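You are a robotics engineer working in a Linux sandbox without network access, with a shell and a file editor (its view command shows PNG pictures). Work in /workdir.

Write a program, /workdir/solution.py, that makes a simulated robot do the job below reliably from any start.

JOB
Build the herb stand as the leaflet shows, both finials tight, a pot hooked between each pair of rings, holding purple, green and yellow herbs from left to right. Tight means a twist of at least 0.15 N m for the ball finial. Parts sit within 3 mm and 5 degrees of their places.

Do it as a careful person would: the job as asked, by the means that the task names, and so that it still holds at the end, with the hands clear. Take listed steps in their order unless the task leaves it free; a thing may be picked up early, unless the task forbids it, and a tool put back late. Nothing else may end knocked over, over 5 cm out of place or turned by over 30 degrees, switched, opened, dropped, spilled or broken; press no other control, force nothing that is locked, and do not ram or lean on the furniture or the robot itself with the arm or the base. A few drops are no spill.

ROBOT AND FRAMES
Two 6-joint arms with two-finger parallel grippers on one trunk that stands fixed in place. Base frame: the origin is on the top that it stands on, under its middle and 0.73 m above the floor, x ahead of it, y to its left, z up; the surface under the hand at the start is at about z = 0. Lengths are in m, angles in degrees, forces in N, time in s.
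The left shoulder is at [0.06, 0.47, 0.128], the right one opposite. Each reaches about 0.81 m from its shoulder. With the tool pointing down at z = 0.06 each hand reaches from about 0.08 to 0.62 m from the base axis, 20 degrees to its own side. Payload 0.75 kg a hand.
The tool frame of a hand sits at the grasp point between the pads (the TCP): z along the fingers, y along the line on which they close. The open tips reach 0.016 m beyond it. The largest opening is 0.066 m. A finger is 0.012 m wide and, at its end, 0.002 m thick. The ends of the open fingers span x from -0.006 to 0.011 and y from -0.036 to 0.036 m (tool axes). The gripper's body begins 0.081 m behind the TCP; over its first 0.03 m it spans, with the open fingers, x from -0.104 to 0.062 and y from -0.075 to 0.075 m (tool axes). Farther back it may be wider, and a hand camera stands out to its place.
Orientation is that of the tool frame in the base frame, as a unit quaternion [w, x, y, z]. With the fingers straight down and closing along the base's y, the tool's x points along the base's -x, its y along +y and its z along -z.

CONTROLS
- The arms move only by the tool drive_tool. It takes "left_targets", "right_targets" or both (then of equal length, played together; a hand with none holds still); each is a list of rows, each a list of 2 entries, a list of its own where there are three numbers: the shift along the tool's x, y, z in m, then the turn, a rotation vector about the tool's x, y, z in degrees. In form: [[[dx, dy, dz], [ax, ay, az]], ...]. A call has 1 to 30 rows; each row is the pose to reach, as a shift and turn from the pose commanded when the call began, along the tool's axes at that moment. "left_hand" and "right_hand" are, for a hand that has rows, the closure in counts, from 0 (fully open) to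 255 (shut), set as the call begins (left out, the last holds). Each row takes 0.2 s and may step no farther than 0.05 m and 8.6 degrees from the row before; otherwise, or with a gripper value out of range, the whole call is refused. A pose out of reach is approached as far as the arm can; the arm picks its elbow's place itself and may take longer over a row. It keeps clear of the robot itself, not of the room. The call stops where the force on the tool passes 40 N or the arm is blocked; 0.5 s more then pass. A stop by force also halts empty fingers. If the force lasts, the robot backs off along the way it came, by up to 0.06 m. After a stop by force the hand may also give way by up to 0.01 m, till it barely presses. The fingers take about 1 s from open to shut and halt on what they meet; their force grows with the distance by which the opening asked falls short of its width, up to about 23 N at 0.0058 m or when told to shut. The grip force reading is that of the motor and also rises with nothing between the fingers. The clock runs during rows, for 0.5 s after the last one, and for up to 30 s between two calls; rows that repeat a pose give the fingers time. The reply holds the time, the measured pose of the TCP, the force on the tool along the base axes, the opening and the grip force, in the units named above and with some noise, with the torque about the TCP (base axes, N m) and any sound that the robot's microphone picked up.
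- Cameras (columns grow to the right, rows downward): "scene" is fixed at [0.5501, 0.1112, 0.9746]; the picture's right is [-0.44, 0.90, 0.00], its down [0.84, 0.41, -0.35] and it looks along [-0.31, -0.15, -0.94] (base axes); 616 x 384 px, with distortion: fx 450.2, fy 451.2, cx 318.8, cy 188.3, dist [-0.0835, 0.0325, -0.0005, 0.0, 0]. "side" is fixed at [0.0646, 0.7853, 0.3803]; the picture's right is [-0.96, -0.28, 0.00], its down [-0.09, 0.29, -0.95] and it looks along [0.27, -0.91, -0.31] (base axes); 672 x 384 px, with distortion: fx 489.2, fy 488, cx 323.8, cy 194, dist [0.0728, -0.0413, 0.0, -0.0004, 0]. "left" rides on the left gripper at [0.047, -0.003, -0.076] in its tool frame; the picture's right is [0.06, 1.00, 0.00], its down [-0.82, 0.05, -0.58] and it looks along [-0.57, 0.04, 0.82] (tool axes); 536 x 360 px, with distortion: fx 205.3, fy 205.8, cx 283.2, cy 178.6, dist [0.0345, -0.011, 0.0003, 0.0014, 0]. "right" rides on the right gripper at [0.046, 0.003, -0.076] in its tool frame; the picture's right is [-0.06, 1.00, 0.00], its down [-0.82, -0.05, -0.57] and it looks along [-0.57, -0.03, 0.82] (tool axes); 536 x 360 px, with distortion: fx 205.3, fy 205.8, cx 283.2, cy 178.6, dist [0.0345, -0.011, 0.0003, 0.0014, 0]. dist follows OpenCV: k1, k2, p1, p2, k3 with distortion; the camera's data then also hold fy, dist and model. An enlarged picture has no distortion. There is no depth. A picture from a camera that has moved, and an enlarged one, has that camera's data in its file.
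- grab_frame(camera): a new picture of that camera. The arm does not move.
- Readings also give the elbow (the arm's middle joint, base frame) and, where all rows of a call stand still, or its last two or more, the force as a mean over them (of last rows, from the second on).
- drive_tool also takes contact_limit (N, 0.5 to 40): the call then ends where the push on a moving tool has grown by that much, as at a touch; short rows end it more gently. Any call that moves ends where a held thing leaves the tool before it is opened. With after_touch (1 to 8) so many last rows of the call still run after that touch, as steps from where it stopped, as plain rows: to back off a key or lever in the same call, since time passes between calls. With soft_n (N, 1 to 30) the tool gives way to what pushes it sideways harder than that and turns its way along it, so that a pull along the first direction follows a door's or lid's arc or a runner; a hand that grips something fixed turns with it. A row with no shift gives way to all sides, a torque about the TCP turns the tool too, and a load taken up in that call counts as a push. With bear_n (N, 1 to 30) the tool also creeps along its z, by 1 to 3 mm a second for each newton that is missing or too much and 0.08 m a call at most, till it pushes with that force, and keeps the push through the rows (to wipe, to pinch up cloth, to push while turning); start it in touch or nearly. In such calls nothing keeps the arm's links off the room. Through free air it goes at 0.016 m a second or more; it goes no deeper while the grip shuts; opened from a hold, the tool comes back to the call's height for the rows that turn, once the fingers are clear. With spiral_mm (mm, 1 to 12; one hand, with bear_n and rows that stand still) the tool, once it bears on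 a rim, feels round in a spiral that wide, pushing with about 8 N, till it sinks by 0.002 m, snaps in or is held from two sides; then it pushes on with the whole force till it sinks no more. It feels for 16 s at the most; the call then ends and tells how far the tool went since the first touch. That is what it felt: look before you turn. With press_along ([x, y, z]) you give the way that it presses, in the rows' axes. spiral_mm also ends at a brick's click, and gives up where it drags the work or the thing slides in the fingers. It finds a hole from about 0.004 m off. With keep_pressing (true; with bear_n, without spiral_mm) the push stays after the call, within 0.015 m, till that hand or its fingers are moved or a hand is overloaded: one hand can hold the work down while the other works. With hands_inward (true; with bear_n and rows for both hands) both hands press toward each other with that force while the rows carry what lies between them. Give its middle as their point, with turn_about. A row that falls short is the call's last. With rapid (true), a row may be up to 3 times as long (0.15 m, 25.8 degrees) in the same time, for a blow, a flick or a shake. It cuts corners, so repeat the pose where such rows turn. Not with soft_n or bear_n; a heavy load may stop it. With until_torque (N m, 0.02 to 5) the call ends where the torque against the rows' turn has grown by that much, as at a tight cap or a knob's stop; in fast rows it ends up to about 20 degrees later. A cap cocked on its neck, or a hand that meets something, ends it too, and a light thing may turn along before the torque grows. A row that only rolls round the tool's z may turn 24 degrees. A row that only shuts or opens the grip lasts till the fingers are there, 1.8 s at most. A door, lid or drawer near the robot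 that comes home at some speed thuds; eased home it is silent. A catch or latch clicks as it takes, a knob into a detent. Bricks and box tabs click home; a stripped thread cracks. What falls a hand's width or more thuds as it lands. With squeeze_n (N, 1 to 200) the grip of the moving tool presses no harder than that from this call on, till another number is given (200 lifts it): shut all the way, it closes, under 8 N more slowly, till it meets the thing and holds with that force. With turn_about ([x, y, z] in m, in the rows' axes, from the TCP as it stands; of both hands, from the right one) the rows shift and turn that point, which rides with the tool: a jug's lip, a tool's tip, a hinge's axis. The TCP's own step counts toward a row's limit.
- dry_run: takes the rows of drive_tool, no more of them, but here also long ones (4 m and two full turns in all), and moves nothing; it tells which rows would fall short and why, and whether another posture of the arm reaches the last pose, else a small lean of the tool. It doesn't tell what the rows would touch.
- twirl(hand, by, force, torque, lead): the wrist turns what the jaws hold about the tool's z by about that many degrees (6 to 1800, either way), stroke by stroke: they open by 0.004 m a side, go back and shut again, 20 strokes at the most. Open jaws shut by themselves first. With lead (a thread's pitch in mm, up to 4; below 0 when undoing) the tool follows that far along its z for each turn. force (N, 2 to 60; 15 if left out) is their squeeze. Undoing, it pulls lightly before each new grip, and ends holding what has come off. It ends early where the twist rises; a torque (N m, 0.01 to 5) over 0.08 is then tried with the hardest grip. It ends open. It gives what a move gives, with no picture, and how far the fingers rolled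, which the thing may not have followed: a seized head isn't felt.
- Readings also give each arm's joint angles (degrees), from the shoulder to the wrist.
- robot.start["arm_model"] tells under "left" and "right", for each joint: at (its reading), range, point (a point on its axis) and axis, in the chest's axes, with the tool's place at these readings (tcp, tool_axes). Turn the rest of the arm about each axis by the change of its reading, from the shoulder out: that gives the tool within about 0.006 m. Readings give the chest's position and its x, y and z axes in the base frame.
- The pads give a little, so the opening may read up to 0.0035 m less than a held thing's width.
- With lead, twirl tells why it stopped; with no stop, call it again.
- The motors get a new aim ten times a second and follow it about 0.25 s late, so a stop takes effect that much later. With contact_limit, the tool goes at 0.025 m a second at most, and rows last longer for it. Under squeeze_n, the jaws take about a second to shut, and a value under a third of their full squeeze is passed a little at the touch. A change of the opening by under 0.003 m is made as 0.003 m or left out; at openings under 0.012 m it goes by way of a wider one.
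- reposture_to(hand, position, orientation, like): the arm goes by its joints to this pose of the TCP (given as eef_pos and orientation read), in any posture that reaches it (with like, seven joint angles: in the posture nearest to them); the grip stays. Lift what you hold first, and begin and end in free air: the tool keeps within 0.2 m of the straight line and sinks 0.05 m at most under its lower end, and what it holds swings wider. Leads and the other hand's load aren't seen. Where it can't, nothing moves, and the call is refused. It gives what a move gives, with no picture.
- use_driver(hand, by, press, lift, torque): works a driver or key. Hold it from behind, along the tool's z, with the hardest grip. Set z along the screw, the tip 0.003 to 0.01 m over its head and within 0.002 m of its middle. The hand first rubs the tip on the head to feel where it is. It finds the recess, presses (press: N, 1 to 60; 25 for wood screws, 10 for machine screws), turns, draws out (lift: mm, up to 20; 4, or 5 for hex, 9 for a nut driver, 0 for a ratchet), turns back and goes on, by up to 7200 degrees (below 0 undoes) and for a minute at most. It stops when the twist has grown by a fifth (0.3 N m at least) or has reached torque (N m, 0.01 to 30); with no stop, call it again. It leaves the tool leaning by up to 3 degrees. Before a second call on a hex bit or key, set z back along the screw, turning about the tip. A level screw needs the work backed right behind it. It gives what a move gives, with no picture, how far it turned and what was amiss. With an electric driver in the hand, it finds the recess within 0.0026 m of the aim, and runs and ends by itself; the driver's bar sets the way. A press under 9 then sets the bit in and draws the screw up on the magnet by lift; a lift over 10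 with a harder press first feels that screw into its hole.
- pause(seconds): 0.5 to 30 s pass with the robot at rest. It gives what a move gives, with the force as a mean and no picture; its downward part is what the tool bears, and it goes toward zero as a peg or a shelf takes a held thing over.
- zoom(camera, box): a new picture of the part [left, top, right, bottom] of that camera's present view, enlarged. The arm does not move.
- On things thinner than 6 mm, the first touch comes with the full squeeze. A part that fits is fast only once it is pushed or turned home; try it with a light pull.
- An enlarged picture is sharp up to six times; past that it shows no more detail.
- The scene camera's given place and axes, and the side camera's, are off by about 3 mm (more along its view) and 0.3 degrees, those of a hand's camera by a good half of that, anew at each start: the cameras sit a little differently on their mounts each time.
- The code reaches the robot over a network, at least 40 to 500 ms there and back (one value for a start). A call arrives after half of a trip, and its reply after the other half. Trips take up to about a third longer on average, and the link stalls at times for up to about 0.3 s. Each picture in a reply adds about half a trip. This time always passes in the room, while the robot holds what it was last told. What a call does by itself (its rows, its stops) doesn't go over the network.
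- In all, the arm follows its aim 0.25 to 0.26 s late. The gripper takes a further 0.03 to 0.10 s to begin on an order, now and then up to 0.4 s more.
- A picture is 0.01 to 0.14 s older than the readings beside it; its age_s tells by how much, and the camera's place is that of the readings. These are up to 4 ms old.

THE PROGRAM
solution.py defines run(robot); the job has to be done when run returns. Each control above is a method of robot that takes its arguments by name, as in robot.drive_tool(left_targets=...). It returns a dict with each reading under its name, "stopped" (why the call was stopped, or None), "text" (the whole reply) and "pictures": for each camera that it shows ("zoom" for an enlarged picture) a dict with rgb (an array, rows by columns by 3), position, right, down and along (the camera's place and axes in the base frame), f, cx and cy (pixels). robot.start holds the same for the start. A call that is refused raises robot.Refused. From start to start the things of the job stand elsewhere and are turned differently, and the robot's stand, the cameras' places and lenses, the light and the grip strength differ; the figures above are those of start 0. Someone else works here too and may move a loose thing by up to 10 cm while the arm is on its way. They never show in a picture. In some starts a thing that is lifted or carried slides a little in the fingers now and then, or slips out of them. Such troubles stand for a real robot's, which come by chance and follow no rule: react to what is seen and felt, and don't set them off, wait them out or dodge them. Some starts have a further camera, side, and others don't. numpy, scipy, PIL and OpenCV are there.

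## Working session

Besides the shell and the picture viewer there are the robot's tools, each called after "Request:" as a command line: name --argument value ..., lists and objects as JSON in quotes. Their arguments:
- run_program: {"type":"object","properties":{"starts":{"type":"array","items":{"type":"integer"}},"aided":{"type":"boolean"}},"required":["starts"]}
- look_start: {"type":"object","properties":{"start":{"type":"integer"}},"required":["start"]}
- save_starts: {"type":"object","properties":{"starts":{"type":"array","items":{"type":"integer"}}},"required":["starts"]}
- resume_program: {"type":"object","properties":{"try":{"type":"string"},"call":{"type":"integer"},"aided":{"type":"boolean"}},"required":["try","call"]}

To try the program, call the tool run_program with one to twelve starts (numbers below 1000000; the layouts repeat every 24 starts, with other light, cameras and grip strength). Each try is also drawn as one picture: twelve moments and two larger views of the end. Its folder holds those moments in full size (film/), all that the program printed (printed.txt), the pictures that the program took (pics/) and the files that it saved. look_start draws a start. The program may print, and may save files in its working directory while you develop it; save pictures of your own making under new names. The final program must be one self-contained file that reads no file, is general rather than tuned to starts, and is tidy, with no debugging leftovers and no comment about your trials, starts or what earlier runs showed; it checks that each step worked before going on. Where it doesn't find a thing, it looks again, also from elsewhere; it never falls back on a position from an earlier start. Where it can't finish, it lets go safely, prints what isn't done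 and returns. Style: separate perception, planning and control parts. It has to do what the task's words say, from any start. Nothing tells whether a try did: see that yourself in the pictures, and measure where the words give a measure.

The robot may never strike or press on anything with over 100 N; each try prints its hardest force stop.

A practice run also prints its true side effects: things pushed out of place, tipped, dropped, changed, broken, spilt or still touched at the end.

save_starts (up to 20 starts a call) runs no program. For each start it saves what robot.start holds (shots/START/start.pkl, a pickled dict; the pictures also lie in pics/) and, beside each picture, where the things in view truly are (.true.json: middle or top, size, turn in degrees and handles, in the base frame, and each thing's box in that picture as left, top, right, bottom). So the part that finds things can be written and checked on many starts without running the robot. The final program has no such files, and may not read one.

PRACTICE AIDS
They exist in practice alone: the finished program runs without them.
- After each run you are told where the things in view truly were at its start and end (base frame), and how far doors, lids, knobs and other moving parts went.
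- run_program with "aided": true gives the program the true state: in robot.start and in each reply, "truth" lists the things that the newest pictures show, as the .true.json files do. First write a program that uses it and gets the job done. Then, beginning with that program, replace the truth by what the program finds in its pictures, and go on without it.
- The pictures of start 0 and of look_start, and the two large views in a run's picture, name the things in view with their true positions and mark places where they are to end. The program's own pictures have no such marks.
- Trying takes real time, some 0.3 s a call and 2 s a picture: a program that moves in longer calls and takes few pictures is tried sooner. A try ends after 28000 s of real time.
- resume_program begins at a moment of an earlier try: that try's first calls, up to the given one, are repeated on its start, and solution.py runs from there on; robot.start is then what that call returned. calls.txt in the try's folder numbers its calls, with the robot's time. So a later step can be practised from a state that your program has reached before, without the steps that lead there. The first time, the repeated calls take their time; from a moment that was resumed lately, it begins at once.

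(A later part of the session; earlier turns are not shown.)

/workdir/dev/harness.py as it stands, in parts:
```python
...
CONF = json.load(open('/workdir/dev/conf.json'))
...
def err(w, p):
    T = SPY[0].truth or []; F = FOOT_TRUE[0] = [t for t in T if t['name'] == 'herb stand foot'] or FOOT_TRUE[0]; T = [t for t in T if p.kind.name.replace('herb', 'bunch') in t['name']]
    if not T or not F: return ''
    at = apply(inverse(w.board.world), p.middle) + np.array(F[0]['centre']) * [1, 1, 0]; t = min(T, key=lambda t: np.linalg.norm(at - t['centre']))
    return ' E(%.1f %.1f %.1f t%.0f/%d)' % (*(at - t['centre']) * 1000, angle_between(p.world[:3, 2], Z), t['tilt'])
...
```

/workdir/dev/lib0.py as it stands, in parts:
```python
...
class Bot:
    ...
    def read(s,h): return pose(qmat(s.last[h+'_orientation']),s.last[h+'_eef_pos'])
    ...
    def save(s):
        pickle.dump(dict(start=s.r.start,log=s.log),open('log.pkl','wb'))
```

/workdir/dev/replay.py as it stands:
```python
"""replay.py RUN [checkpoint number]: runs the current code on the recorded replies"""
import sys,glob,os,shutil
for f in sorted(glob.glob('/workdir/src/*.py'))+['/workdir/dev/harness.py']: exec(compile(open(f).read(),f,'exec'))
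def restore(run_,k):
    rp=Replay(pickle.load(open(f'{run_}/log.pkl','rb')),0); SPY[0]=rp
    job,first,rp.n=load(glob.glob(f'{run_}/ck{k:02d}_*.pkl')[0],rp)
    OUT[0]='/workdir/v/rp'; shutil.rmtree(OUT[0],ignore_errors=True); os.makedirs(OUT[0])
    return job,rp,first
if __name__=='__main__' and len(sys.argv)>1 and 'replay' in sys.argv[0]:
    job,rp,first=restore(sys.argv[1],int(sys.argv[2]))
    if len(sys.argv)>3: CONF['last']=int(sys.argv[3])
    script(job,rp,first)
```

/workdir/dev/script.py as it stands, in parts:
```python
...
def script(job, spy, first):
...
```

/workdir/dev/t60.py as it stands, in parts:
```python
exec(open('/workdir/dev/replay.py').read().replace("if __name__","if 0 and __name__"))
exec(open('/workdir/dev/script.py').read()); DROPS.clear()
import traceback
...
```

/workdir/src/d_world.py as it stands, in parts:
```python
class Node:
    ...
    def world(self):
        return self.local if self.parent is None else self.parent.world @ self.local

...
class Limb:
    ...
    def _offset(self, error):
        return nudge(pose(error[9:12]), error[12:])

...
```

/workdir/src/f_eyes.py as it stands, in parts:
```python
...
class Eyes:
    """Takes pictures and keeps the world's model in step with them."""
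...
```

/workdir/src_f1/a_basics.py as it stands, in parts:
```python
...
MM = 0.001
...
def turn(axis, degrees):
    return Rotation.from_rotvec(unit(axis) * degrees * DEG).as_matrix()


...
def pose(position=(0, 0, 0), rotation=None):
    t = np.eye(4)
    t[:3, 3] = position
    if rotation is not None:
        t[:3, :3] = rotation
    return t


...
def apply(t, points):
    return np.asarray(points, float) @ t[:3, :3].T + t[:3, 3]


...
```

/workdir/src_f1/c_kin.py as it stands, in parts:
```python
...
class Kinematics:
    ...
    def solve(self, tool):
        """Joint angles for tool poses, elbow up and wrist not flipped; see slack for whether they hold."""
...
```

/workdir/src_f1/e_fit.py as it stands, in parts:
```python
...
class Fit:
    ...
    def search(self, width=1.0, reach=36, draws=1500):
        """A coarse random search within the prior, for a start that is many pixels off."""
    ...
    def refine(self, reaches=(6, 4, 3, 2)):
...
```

```bash
cd /workdir; python3 - <<'E'
s=open('/workdir/src/f_eyes.py').read()
import re
m=re.search(r'    def follow\(.*?(?=\n    def |\Z)',s,re.S); print(m.group(0))
E
grep -n "def look\|Eyes.look" -A28 dev/harness.py | head -70; rm -f v/m.png; cd runs/036_start158/ov; python3 ../../../mont.py ../../../v/m.png 3 1.1 252_look0.jpg 252_look1.jpg 252_look3.jpg 252_look4.jpg 252_look5.jpg 252_look2.jpg
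```

```text
    def follow(self, views, part):
        """Fits a part near where it is thought to be; leaves it as it was if it isn't there."""
        start = part.local
        for width in (1.0, 2.5):
            fit = Fit(views, self.world.bodies(), [part], [part]).search(width).refine((6, 4, 3))
            if fit.share() > self.SURE and fit.matched[part] >= 12:
                return True
            part.local = start
        return False

83:_look = Eyes.look
84-def _look2(self, hands, focus=(), close_up=(), **kw):
85-    h0 = {h: self.world.limbs[h].hand.world for h in hands}; p0 = {p: p.local for p in focus}; LASTFIT[0] = None
86-    seen = _look(self, hands, focus, close_up, **kw); fit = LASTFIT[0]
87-    s = f'   [{SPY[0].n}] look'
88-    for h in hands: s += f' {h[0]} d%.1f/%.2f' % (apart(h0[h], self.world.limbs[h].hand.world)[0] * 1000, apart(h0[h], self.world.limbs[h].hand.world)[1])
89-    if fit is not None:
90-        s += f' marks {fit.share([self.world.board, self.world.foot]):.2f}'
91-        for p in focus: s += f' | {p.name} ' + (f'{fit.share([p]):.2f}/{fit.expected.get(p)} d%.1f/%.1f' % (np.linalg.norm(apply(p0[p], p.shape.middle) - apply(p.local, p.shape.middle)) * 1000, apart(p0[p], p.local)[1]) if p in seen else 'UNSEEN') + (err(self.world, p) if p is focus[0] else '')
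92-        save_fit(fit, 'look')
93-    print(s); return seen
94:Eyes.look = _look2
95-_follow = Eyes.follow
96-def _follow2(self, views, part, *a, **k):
97-    ok = _follow(self, views, part, *a, **k); fit = LASTFIT[0]
98-    if not ok and getattr(fit, 'outlines', None):
99-        keep = part.local; part.local = fit.end[0]; save_fit(fit, 'miss'); part.local = keep
100-        print(f'   [{SPY[0].n}] missed {part.name}: {fit.share():.2f}/{fit.expected.get(part)}')
101-    return ok
102-Eyes.follow = _follow2
103-_recognise = recognise
104-def recognise(view, kind, guesses, world):
105-    part, share = _recognise(view, kind, guesses, world)
106-    print(f'   [{SPY[0].n}] recognise {kind.name} {share:.2f}', '' if part is None else f'{np.round(part.middle * 1000)} tilt {angle_between(part.world[:3, 2], Z):.0f} head {heading(part.world[:3, 0]):.0f}' + err(world, part))
107-    if part is not None:
108-        cov = part.cov; part.cov = spread(.001, .001); save_fit(Fit([view], world.bodies() + [part], [part], [part]).refine((2,)), 'rec'); part.cov = cov
109-    return part, share
110-_best = best_fit
111-def best_fit(view, kind, guesses, bodies):
112-    part, share = _best(view, kind, guesses, bodies)
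113-    if len(guesses) == 72: print(f'   [{SPY[0].n}] tumbles {share:.2f}', part and f'{np.round(part.middle * 1000)} tilt {angle_between(part.world[:3, 2], Z):.0f}')
114-    return part, share
115-def _wrap(cls, name, after=None, before=None):
116-    f = getattr(cls, name)
117-    def g(self, *a, **k):
118-        if before: before(self, *a, **k)
119-        r = f(self, *a, **k)
120-        if after: after(self, r, *a, **k)
121-        return r
122-    setattr(cls, name, g)
```

View /workdir/v/m.png

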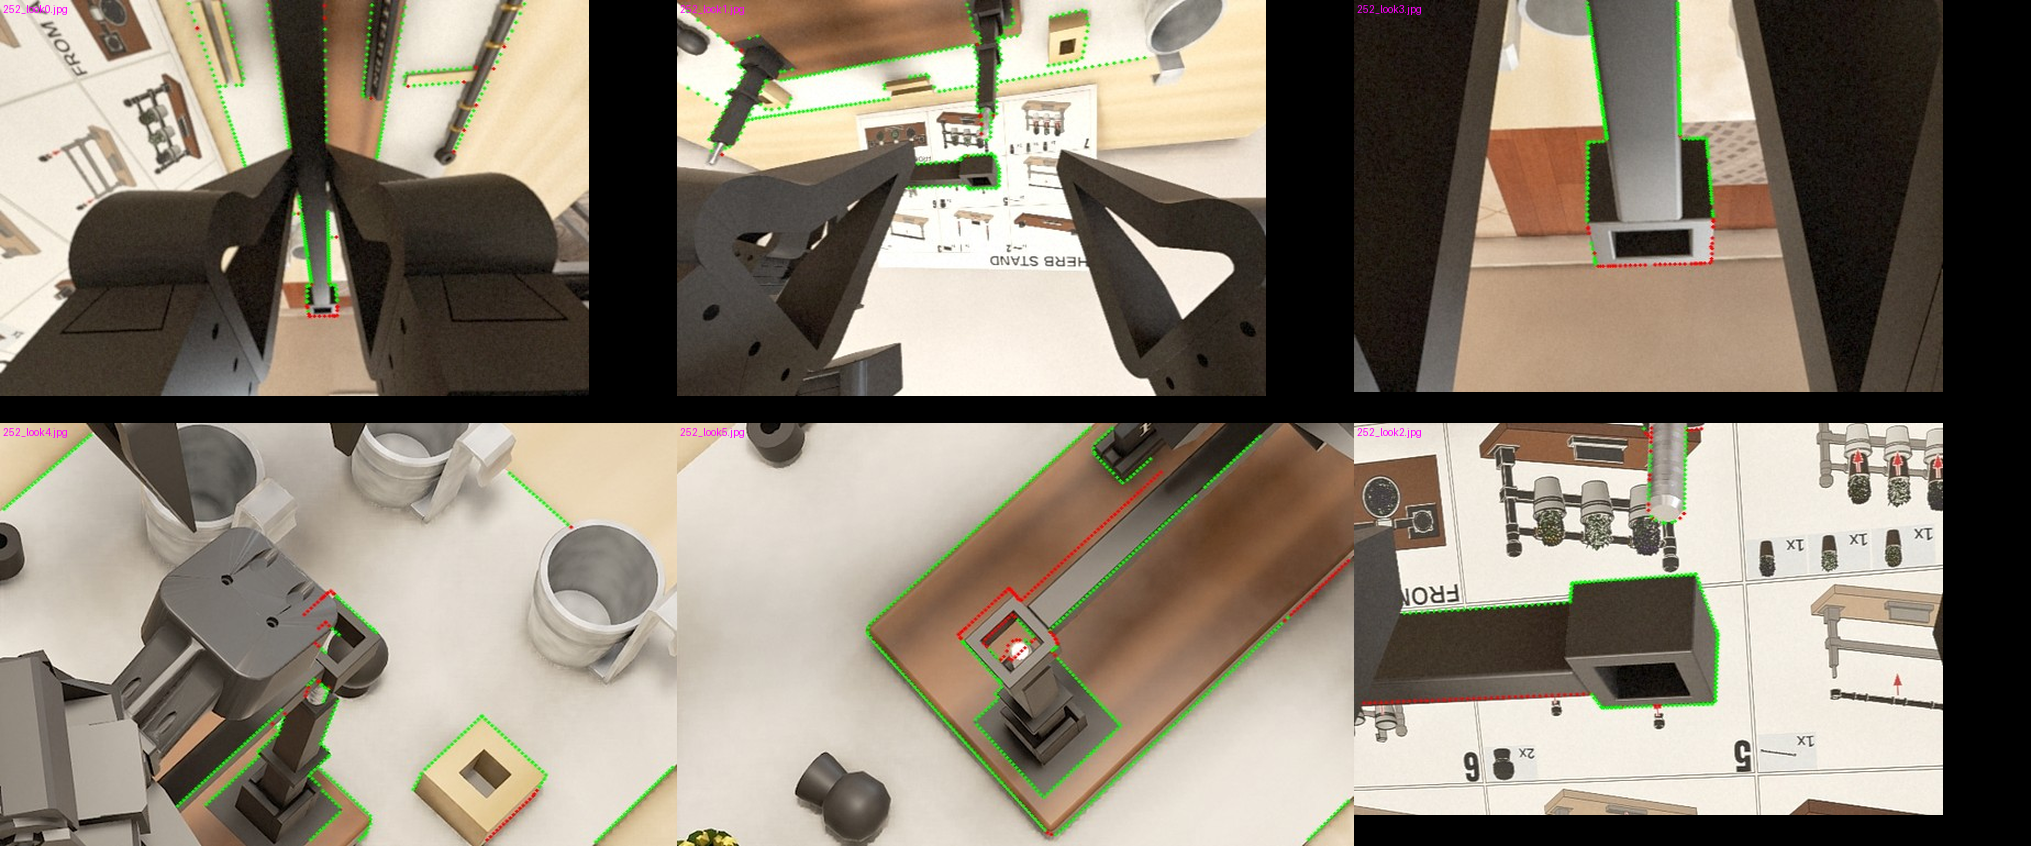

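```bash
cd /workdir; cat > dev/t61.py <<'E'
exec(open('/workdir/dev/replay.py').read().replace("if __name__","if 0 and __name__"))
exec(open('/workdir/dev/script.py').read()); DROPS.clear()
class Stop(BaseException): pass
job,rp,first=restore('runs/036_start158',4)
_l=Eyes.look
def look(self,hands,focus=(),close_ups=()):
    r=_l(self,hands,focus,close_ups)
    if rp.n in (252,304,323):
        fit=LASTFIT[0]; hand=self.world.limbs['right'].hand
        keep=[n.local.copy() for n in fit.free]
        print('PRIOR sd hand',np.round(np.sqrt(np.diag(fit.prior))[:6]*[1e3,1e3,1e3,57,57,57],2),'post',np.round(np.sqrt(np.diag(fit.cov))[:6]*[1e3,1e3,1e3,57,57,57],2))
        for dx in (0,1,2,3,-2):
            for n,k in zip(fit.free,keep): n.local=k.copy()
            c=hand.world
            # rotate about the table so that marks stay
            piv=c[:3,3]*[1,1,0]
            hand.local=pose(piv,turn(Y,np.degrees(dx*MM/c[2,3])))@pose(-piv)@c
            fit.refine((4,3,2))
            off=fit._offset()
            print('  dx',dx,'matched',{getattr(b,'name','m')+str(i):fit.matched[b] for i,b in enumerate(fit.watched)},sum(fit.matched.values()),err(self.world,focus[0]),'maha %.1f'%(off@np.linalg.inv(fit.prior)@off))
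        for n,k in zip(fit.free,keep): n.local=k.copy()
        if rp.n==252:
            Image.fromarray(fit.views[5].rgb.astype('uint8')).save('/workdir/v/raw5.png')
        if rp.n==323: raise Stop
    return r
Eyes.look=look
from PIL import Image
try: script(job,rp,first)
except Stop: pass
E
python3 dev/t61.py 2>&1 | grep -a "PRIOR\|dx\|Error\|line" | cut -c1-220; python3 - <<'E'
from PIL import Image
a=Image.open('/workdir/v/raw5.png');b=Image.open('/workdir/runs/036_start158/ov/252_look5.jpg')
print(a.size,b.size)
box=(220,60,460,300)
m=Image.new('RGB',(1440,720)); m.paste(a.crop(box).resize((720,720),Image.LANCZOS),(0,0)); m.paste(b.crop(box).resize((720,720),Image.LANCZOS),(720,0)); m.save('/workdir/v/m.png')
E
```

```text
PRIOR sd hand [0.88 0.81 0.78 0.16 0.16 0.16] post [0.3  0.15 0.18 0.04 0.09 0.03]
  dx 0 matched {'m0': 324, 'm1': 511, 'square rail2': 717, 'post3': 106, 'post4': 30} 1688  E(-1.8 0.2 0.2 t1/1) maha 39.1
  dx 1 matched {'m0': 325, 'm1': 511, 'square rail2': 715, 'post3': 110, 'post4': 30} 1691  E(-1.8 0.1 0.0 t1/1) maha 41.4
  dx 2 matched {'m0': 300, 'm1': 508, 'square rail2': 772, 'post3': 110, 'post4': 41} 1731  E(0.8 0.2 0.8 t1/1) maha 19.8
  dx 3 matched {'m0': 299, 'm1': 509, 'square rail2': 777, 'post3': 109, 'post4': 42} 1736  E(0.9 0.1 1.0 t1/1) maha 19.9
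  dx -2 matched {'m0': 319, 'm1': 509, 'square rail2': 715, 'post3': 106, 'post4': 29} 1678  E(-1.8 0.2 -0.2 t1/1) maha 40.0
PRIOR sd hand [0.43 0.41 0.42 0.08 0.09 0.08] post [0.17 0.09 0.14 0.03 0.04 0.03]
  dx 0 matched {'m0': 387, 'm1': 504, 'square rail2': 607, 'post3': 114, 'post4': 31} 1643  E(-2.1 0.7 0.9 t1/0) maha 2.9
  dx 1 matched {'m0': 388, 'm1': 503, 'square rail2': 606, 'post3': 115, 'post4': 33} 1645  E(-2.0 0.7 0.9 t1/0) maha 2.8
  dx 2 matched {'m0': 377, 'm1': 505, 'square rail2': 628, 'post3': 159, 'post4': 36} 1705  E(-0.0 0.7 -0.9 t0/0) maha 100.4
  dx 3 matched {'m0': 383, 'm1': 503, 'square rail2': 543, 'post3': 149, 'post4': 38} 1616  E(0.1 0.7 -0.4 t0/0) maha 86.1
  dx -2 matched {'m0': 388, 'm1': 504, 'square rail2': 603, 'post3': 116, 'post4': 33} 1644  E(-2.1 0.7 0.9 t1/0) maha 2.8
PRIOR sd hand [0.44 0.42 0.43 0.09 0.09 0.09] post [0.2  0.08 0.15 0.03 0.06 0.03]
  dx 0 matched {'m0': 311, 'm1': 495, 'square rail2': 695, 'post3': 105, 'post4': 29} 1635  E(-2.0 0.2 0.6 t4/3) maha 12.5
  dx 1 matched {'m0': 311, 'm1': 496, 'square rail2': 696, 'post3': 104, 'post4': 28} 1635  E(-2.0 0.2 0.6 t4/3) maha 12.4
  dx 2 matched {'m0': 306, 'm1': 495, 'square rail2': 710, 'post3': 113, 'post4': 31} 1655  E(-0.0 0.2 -0.7 t4/3) maha 79.9
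  dx 3 matched {'m0': 305, 'm1': 493, 'square rail2': 722, 'post3': 128, 'post4': 28} 1676  E(0.1 0.2 -0.7 t4/3) maha 87.6
  dx -2 matched {'m0': 311, 'm1': 498, 'square rail2': 703, 'post3': 106, 'post4': 29} 1647  E(-2.0 0.2 0.6 t4/3) maha 12.1
(616, 385) (616, 385)
```

View /workdir/v/m.png

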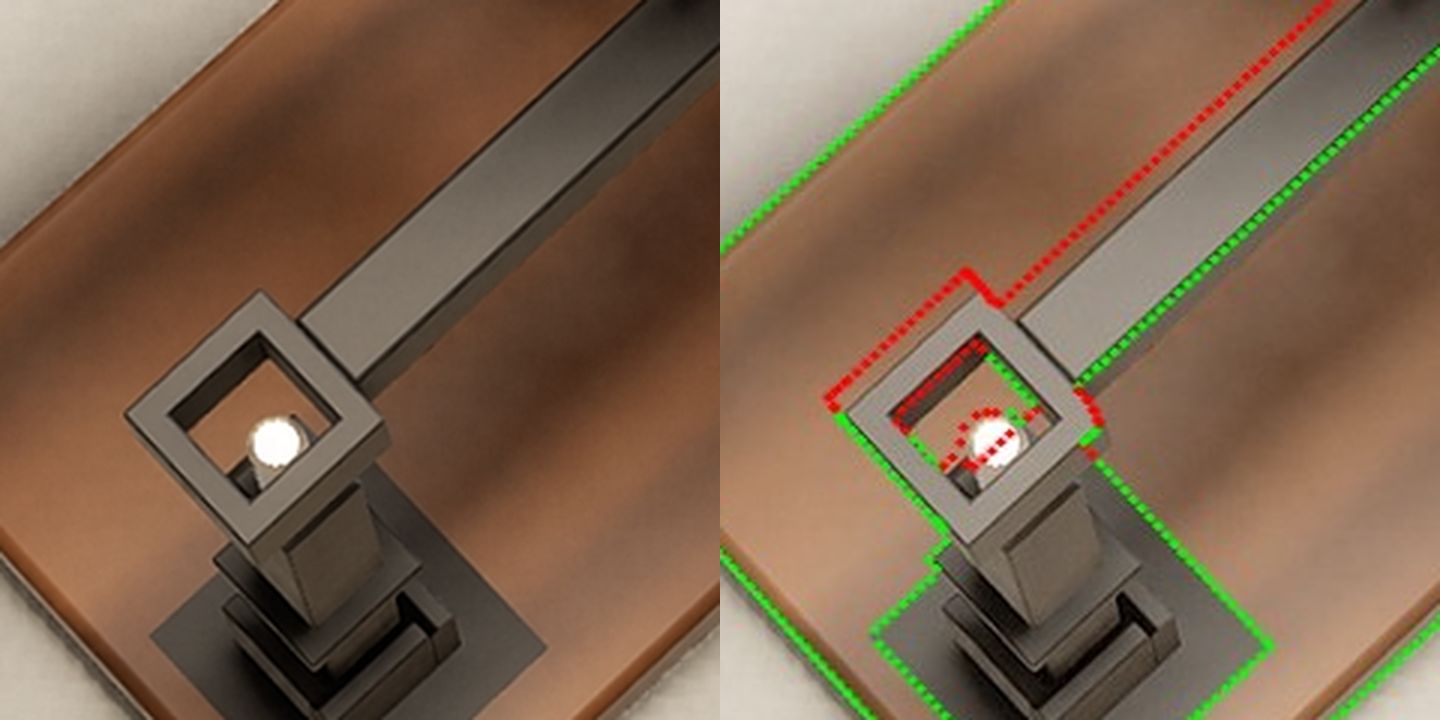

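```bash
cd /workdir; nproc; cat > dev/t62.py <<'E'
exec(open('/workdir/dev/replay.py').read().replace("if __name__","if 0 and __name__"))
exec(open('/workdir/dev/script.py').read()); DROPS.clear()
save_fit=lambda *a,**k:None
class Stop(BaseException): pass
run=sys.argv[1]; out=[]
_l=Eyes.look
def look(self,hands,focus=(),close_ups=()):
    r=_l(self,hands,focus,close_ups)
    if any(c=='scene' for c,_ in close_ups) and focus[0] in r:
        fit=LASTFIT[0]; hand=self.world.limbs[hands[0]].hand
        keep=[n.local.copy() for n in fit.free]; res=[]; p0=focus[0].world; t=time.time()
        def sc():
            off=fit._offset(); return sum(fit.matched.values()), off@np.linalg.solve(fit.prior,off)
        res.append((*sc(),0,err(self.world,focus[0])))
        for dy in (2.5,-2.5):
            for n,k in zip(fit.free,keep): n.local=k.copy()
            hand.local=hand.local@pose(Y*dy*MM)
            fit.refine((4,3,2))
            d=np.linalg.norm(apply(p0,focus[0].kind.keys)-apply(focus[0].world,focus[0].kind.keys),axis=1).max()*1000
            res.append((*sc(),d,err(self.world,focus[0])))
        for n,k in zip(fit.free,keep): n.local=k.copy()
        best=max(res,key=lambda r:r[0]-0.3*r[1])
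        out.append(best[2])
        if best[2]>0.7: print(run,rp.n,focus[0].name,'old %d/%.0f%s'%(res[0][0],res[0][1],res[0][3]),'new %d/%.0f d%.1f%s'%best,'%.1fs'%(time.time()-t),file=sys.stderr)
    return r
Eyes.look=look
sys.stdout=io.StringIO()
for ck in (4,5):
    try:
        job,rp,first=restore('runs/'+run,ck); CONF['last']=ck
        script(job,rp,first)
    except BaseException as e: print(run,ck,'end',repr(e)[:60],rp.n,file=sys.stderr)
print(run,'looks',len(out),'moves',np.round(out,1).tolist(),file=sys.stderr)
E
sed -i "s#OUT\[0\]='/workdir/v/rp'; shutil.rmtree(OUT\[0\],ignore_errors=True); os.makedirs(OUT\[0\])#OUT[0]='/workdir/v/rp'; os.makedirs(OUT[0],exist_ok=True)#" dev/replay.py
time (ls runs | grep "^036\|^032" | OMP_NUM_THREADS=1 OPENBLAS_NUM_THREADS=1 xargs -P 4 -n 1 timeout 500 python3 dev/t62.py 2>&1 | cut -c1-200)
```

```text
2
Traceback (most recent call last):
  File "/workdir/dev/t62.py", line 30, in <module>
    job,rp,first=restore('runs/'+run,ck); CONF['last']=ck
                 ~~~~~~~^^^^^^^^^^^^^^^^
  File "<string>", line 6, in restore
  File "/workdir/dev/harness.py", line 27, in load
    return U(open(path, 'rb')).load()
           ~~~~~~~~~~~~~~~~~~~~~~~~^^
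  File "/workdir/dev/harness.py", line 26, in persistent_load
    def persistent_load(self, k): return robot if k == 'robot' else _shared()[k]
                                                                    ~~~~~~~~~^^^
KeyError: 'WALLS'

During handling of the above exception, another exception occurred:

Traceback (most recent call last):
  File "/workdir/dev/t62.py", line 32, in <module>
    except BaseException as e: print(run,ck,'end',repr(e)[:60],rp.n,file=sys.stderr)
                                                               ^^
NameError: name 'rp' is not defined. Did you mean: 'np'?
Traceback (most recent call last):
  File "/workdir/dev/t62.py", line 30, in <module>
    job,rp,first=restore('runs/'+run,ck); CONF['last']=ck
                 ~~~~~~~^^^^^^^^^^^^^^^^
  File "<string>", line 6, in restore
  File "/workdir/dev/harness.py", line 27, in load
    return U(open(path, 'rb')).load()
           ~~~~~~~~~~~~~~~~~~~~~~~~^^
  File "/workdir/dev/harness.py", line 26, in persistent_load
    def persistent_load(self, k): return robot if k == 'robot' else _shared()[k]
                                                                    ~~~~~~~~~^^^
KeyError: 'WALLS'

During handling of the above exception, another exception occurred:

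Traceback (most recent call last):
  File "/workdir/dev/t62.py", line 32, in <module>
    except BaseException as e: print(run,ck,'end',repr(e)[:60],rp.n,file=sys.stderr)
                                                               ^^
NameError: name 'rp' is not defined. Did you mean: 'np'?
Traceback (most recent call last):
  File "/workdir/dev/t62.py", line 30, in <module>
    job,rp,first=restore('runs/'+run,ck); CONF['last']=ck
                 ~~~~~~~^^^^^^^^^^^^^^^^
  File "<string>", line 6, in restore
  File "/workdir/dev/harness.py", line 27, in load
    return U(open(path, 'rb')).load()
           ~~~~~~~~~~~~~~~~~~~~~~~~^^
  File "/workdir/dev/harness.py", line 26, in persistent_load
    def persistent_load(self, k): return robot if k == 'robot' else _shared()[k]
                                                                    ~~~~~~~~~^^^
KeyError: 'WALLS'

During handling of the above exception, another exception occurred:

Traceback (most recent call last):
  File "/workdir/dev/t62.py", line 32, in <module>
    except BaseException as e: print(run,ck,'end',repr(e)[:60],rp.n,file=sys.stderr)
                                                               ^^
NameError: name 'rp' is not defined. Did you mean: 'np'?
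Traceback (most recent call last):
  File "/workdir/dev/t62.py", line 30, in <module>
    job,rp,first=restore('runs/'+run,ck); CONF['last']=ck
                 ~~~~~~~^^^^^^^^^^^^^^^^
  File "<string>", line 6, in restore
  File "/workdir/dev/harness.py", line 27, in load
    return U(open(path, 'rb')).load()
           ~~~~~~~~~~~~~~~~~~~~~~~~^^
  File "/workdir/dev/harness.py", line 26, in persistent_load
    def persistent_load(self, k): return robot if k == 'robot' else _shared()[k]
                                                                    ~~~~~~~~~^^^
KeyError: 'WALLS'

During handling of the above exception, another exception occurred:

Traceback (most recent call last):
  File "/workdir/dev/t62.py", line 32, in <module>
    except BaseException as e: print(run,ck,'end',repr(e)[:60],rp.n,file=sys.stderr)
                                                               ^^
NameError: name 'rp' is not defined. Did you mean: 'np'?
Traceback (most recent call last):
Traceback (most recent call last):
  File "/workdir/dev/t62.py", line 30, in <module>
    job,rp,first=restore('runs/'+run,ck); CONF['last']=ck
                 ~~~~~~~^^^^^^^^^^^^^^^^
  File "<string>", line 6, in restore
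  File "/workdir/dev/harness.py", line 27, in load
    return U(open(path, 'rb')).load()
           ~~~~~~~~~~~~~~~~~~~~~~~~^^
  File "/workdir/dev/harness.py", line 26, in persistent_load
    def persistent_load(self, k): return robot if k == 'robot' else _shared()[k]
                                                                    ~~~~~~~~~^^^
KeyError: 'WALLS'

During handling of the above exception, another exception occurred:

Traceback (most recent call last):
  File "/workdir/dev/t62.py", line 32, in <module>
    except BaseException as e: print(run,ck,'end',repr(e)[:60],rp.n,file=sys.stderr)
                                                               ^^
NameError: name 'rp' is not defined. Did you mean: 'np'?
  File "/workdir/dev/t62.py", line 30, in <module>
    job,rp,first=restore('runs/'+run,ck); CONF['last']=ck
                 ~~~~~~~^^^^^^^^^^^^^^^^
  File "<string>", line 6, in restore
  File "/workdir/dev/harness.py", line 27, in load
    return U(open(path, 'rb')).load()
           ~~~~~~~~~~~~~~~~~~~~~~~~^^
  File "/workdir/dev/harness.py", line 26, in persistent_load
    def persistent_load(self, k): return robot if k == 'robot' else _shared()[k]
                                                                    ~~~~~~~~~^^^
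KeyError: 'WALLS'

During handling of the above exception, another exception occurred:

Traceback (most recent call last):
  File "/workdir/dev/t62.py", line 32, in <module>
    except BaseException as e: print(run,ck,'end',repr(e)[:60],rp.n,file=sys.stderr)
                                                               ^^
NameError: name 'rp' is not defined. Did you mean: 'np'?
Traceback (most recent call last):
  File "/workdir/dev/t62.py", line 30, in <module>
    job,rp,first=restore('runs/'+run,ck); CONF['last']=ck
                 ~~~~~~~^^^^^^^^^^^^^^^^
  File "<string>", line 6, in restore
  File "/workdir/dev/harness.py", line 27, in load
    return U(open(path, 'rb')).load()
           ~~~~~~~~~~~~~~~~~~~~~~~~^^
  File "/workdir/dev/harness.py", line 26, in persistent_load
    def persistent_load(self, k): return robot if k == 'robot' else _shared()[k]
                                                                    ~~~~~~~~~^^^
KeyError: 'WALLS'

During handling of the above exception, another exception occurred:

Traceback (most recent call last):
  File "/workdir/dev/t62.py", line 32, in <module>
    except BaseException as e: print(run,ck,'end',repr(e)[:60],rp.n,file=sys.stderr)
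                                                               ^^
NameError: name 'rp' is not defined. Did you mean: 'np'?
Traceback (most recent call last):
  File "/workdir/dev/t62.py", line 30, in <module>
    job,rp,first=restore('runs/'+run,ck); CONF['last']=ck
                 ~~~~~~~^^^^^^^^^^^^^^^^
  File "<string>", line 6, in restore
  File "/workdir/dev/harness.py", line 27, in load
    return U(open(path, 'rb')).load()
           ~~~~~~~~~~~~~~~~~~~~~~~~^^
  File "/workdir/dev/harness.py", line 26, in persistent_load
    def persistent_load(self, k): return robot if k == 'robot' else _shared()[k]
                                                                    ~~~~~~~~~^^^
KeyError: 'WALLS'

During handling of the above exception, another exception occurred:

Traceback (most recent call last):
  File "/workdir/dev/t62.py", line 32, in <module>
    except BaseException as e: print(run,ck,'end',repr(e)[:60],rp.n,file=sys.stderr)
                                                               ^^
NameError: name 'rp' is not defined. Did you mean: 'np'?
Traceback (most recent call last):
  File "/workdir/dev/t62.py", line 30, in <module>
    job,rp,first=restore('runs/'+run,ck); CONF['last']=ck
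                 ~~~~~~~^^^^^^^^^^^^^^^^
  File "<string>", line 6, in restore
  File "/workdir/dev/harness.py", line 27, in load
    return U(open(path, 'rb')).load()
           ~~~~~~~~~~~~~~~~~~~~~~~~^^
  File "/workdir/dev/harness.py", line 26, in persistent_load
    def persistent_load(self, k): return robot if k == 'robot' else _shared()[k]
                                                                    ~~~~~~~~~^^^
KeyError: 'WALLS'

During handling of the above exception, another exception occurred:

Traceback (most recent call last):
  File "/workdir/dev/t62.py", line 32, in <module>
    except BaseException as e: print(run,ck,'end',repr(e)[:60],rp.n,file=sys.stderr)
                                                               ^^
NameError: name 'rp' is not defined. Did you mean: 'np'?
Traceback (most recent call last):
  File "/workdir/dev/t62.py", line 30, in <module>
    job,rp,first=restore('runs/'+run,ck); CONF['last']=ck
                 ~~~~~~~^^^^^^^^^^^^^^^^
  File "<string>", line 6, in restore
  File "/workdir/dev/harness.py", line 27, in load
    return U(open(path, 'rb')).load()
           ~~~~~~~~~~~~~~~~~~~~~~~~^^
  File "/workdir/dev/harness.py", line 26, in persistent_load
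    def persistent_load(self, k): return robot if k == 'robot' else _shared()[k]
                                                                    ~~~~~~~~~^^^
KeyError: 'WALLS'

During handling of the above exception, another exception occurred:

Traceback (most recent call last):
  File "/workdir/dev/t62.py", line 32, in <module>
    except BaseException as e: print(run,ck,'end',repr(e)[:60],rp.n,file=sys.stderr)
                                                               ^^
NameError: name 'rp' is not defined. Did you mean: 'np'?
Traceback (most recent call last):
  File "/workdir/dev/t62.py", line 30, in <module>
    job,rp,first=restore('runs/'+run,ck); CONF['last']=ck
                 ~~~~~~~^^^^^^^^^^^^^^^^
  File "<string>", line 6, in restore
  File "/workdir/dev/harness.py", line 27, in load
    return U(open(path, 'rb')).load()
           ~~~~~~~~~~~~~~~~~~~~~~~~^^
  File "/workdir/dev/harness.py", line 26, in persistent_load
    def persistent_load(self, k): return robot if k == 'robot' else _shared()[k]
                                                                    ~~~~~~~~~^^^
KeyError: 'WALLS'

During handling of the above exception, another exception occurred:

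Traceback (most recent call last):
  File "/workdir/dev/t62.py", line 32, in <module>
    except BaseException as e: print(run,ck,'end',repr(e)[:60],rp.n,file=sys.stderr)
                                                               ^^
NameError: name 'rp' is not defined. Did you mean: 'np'?
Traceback (most recent call last):
  File "/workdir/dev/t62.py", line 30, in <module>
    job,rp,first=restore('runs/'+run,ck); CONF['last']=ck
                 ~~~~~~~^^^^^^^^^^^^^^^^
  File "<string>", line 6, in restore
  File "/workdir/dev/harness.py", line 27, in load
    return U(open(path, 'rb')).load()
           ~~~~~~~~~~~~~~~~~~~~~~~~^^
  File "/workdir/dev/harness.py", line 26, in persistent_load
    def persistent_load(self, k): return robot if k == 'robot' else _shared()[k]
                                                                    ~~~~~~~~~^^^
KeyError: 'WALLS'

During handling of the above exception, another exception occurred:

Traceback (most recent call last):
  File "/workdir/dev/t62.py", line 32, in <module>
    except BaseException as e: print(run,ck,'end',repr(e)[:60],rp.n,file=sys.stderr)
                                                               ^^
NameError: name 'rp' is not defined. Did you mean: 'np'?
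036_start156 290 square rail old 1546/20 E(-0.1 -0.2 -0.9 t1/1) new 1680/25 d1.2 E(-0.4 -0.4 0.0 t1/1) 0.8s
036_start158 252 square rail old 1679/40 E(-1.8 0.1 0.1 t1/1) new 1732/20 d3.8 E(0.9 0.1 1.0 t1/1) 0.8s
036_start158 279 square rail old 1663/10 E(-1.5 0.1 0.8 t0/0) new 1722/95 d2.8 E(0.4 0.1 -0.7 t0/0) 0.7s
036_start158 293 square rail old 1679/4 E(-1.5 0.1 0.3 t0/0) new 1719/71 d2.9 E(0.5 0.2 -1.3 t0/0) 0.8s
036_start158 316 square rail old 1665/8 E(-1.6 0.9 0.9 t3/3) new 1719/99 d2.9 E(0.3 0.8 -0.8 t3/3) 0.9s
036_start158 323 square rail old 1628/12 E(-2.0 0.2 0.6 t4/3) new 1663/86 d2.6 E(0.1 0.2 -0.7 t4/3) 0.8s
036_start158 340 square rail old 1650/16 E(-2.2 0.2 -0.0 t2/2) new 1743/90 d2.9 E(-0.2 0.2 -1.6 t2/2) 0.9s
036_start158 358 square rail old 1678/3 E(-1.3 0.5 -0.2 t0/0) new 1749/59 d3.0 E(0.7 0.5 -1.8 t0/0) 0.8s
036_start158 383 square rail old 1711/9 E(-1.8 0.8 0.5 t3/3) new 1762/81 d3.0 E(0.2 0.8 -1.1 t3/3) 0.8s
036_start158 390 square rail old 1654/10 E(-1.4 1.0 0.8 t3/3) new 1686/66 d2.8 E(0.4 1.0 -0.5 t3/3) 0.9s
036_start158 401 square rail old 1726/60 E(-0.5 0.9 -0.7 t3/3) new 1766/87 d1.0 E(-0.2 0.9 -1.0 t3/3) 0.9s
036_start156 looks 10 moves [1.2, 0.0, 0.0, 0.1, 0.0, 0.0, 0.0, 0.0, 0.1, 0.1]
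036_start157 looks 12 moves [0.0, 0.1, 0.0, 0.6, 0.0, 0.0, 0.0, 0.1, 0.0, 0.0, 0.0, 0.1]
036_start159 296 square rail old 1264/49 E(0.3 -4.1 -1.8 t0/1) new 1406/48 d1.9 E(-0.2 -3.6 -0.9 t1/1) 0.6s
036_start126 looks 15 moves [0.0, 0.0, 0.0, 0.0, 0.0, 0.0, 0.1, 0.0, 0.0, 0.0, 0.0, 0.1, 0.2, 0.0, 0.1]
036_start159 looks 11 moves [1.9, 0.0, 0.2, 0.3, 0.0, 0.0, 0.0, 0.0, 0.0, 0.1, 0.0]
036_start160 looks 8 moves [0.3, 0.0, 0.1, 0.0, 0.0, 0.0, 0.1, 0.1]
036_start165 258 square rail old 1482/8 E(0.4 0.0 -0.8 t0/0) new 1489/24 d1.2 E(0.1 -0.1 0.0 t0/0) 0.9s
036_start163 looks 10 moves [0.1, 0.3, 0.1, 0.0, 0.0, 0.0, 0.0, 0.0, 0.0, 0.0]
036_start165 335 round rail old 1224/19 E(0.1 0.6 1.1 t0/0) new 1300/12 d1.0 E(0.0 0.6 1.5 t0/0) 0.7s
036_start165 looks 9 moves [0.0, 0.1, 0.0, 1.2, 0.1, 0.0, 0.1, 1.0, 0.1]
036_start158 5 end IndexError('list index out of range') 402
036_start158 looks 14 moves [3.8, 0.0, 0.0, 2.8, 2.9, 0.1, 2.9, 2.6, 2.9, 3.0, 0.0, 3.0, 2.8, 1.0]
036_start164 looks 12 moves [0.0, 0.0, 0.1, 0.1, 0.0, 0.0, 0.0, 0.0, 0.1, 0.1, 0.0, 0.1]
036_start167 looks 12 moves [0.5, 0.0, 0.0, 0.0, 0.0, 0.0, 0.0, 0.1, 0.0, 0.0, 0.0, 0.0]
036_start17 looks 10 moves [0.0, 0.0, 0.0, 0.0, 0.0, 0.0, 0.0, 0.0, 0.0, 0.0]
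036_start18 looks 9 moves [0.1, 0.0, 0.1, 0.0, 0.0, 0.1, 0.1, 0.1, 0.1]
real	3m4.521s
user	5m45.474s
sys	0m8.399s
```

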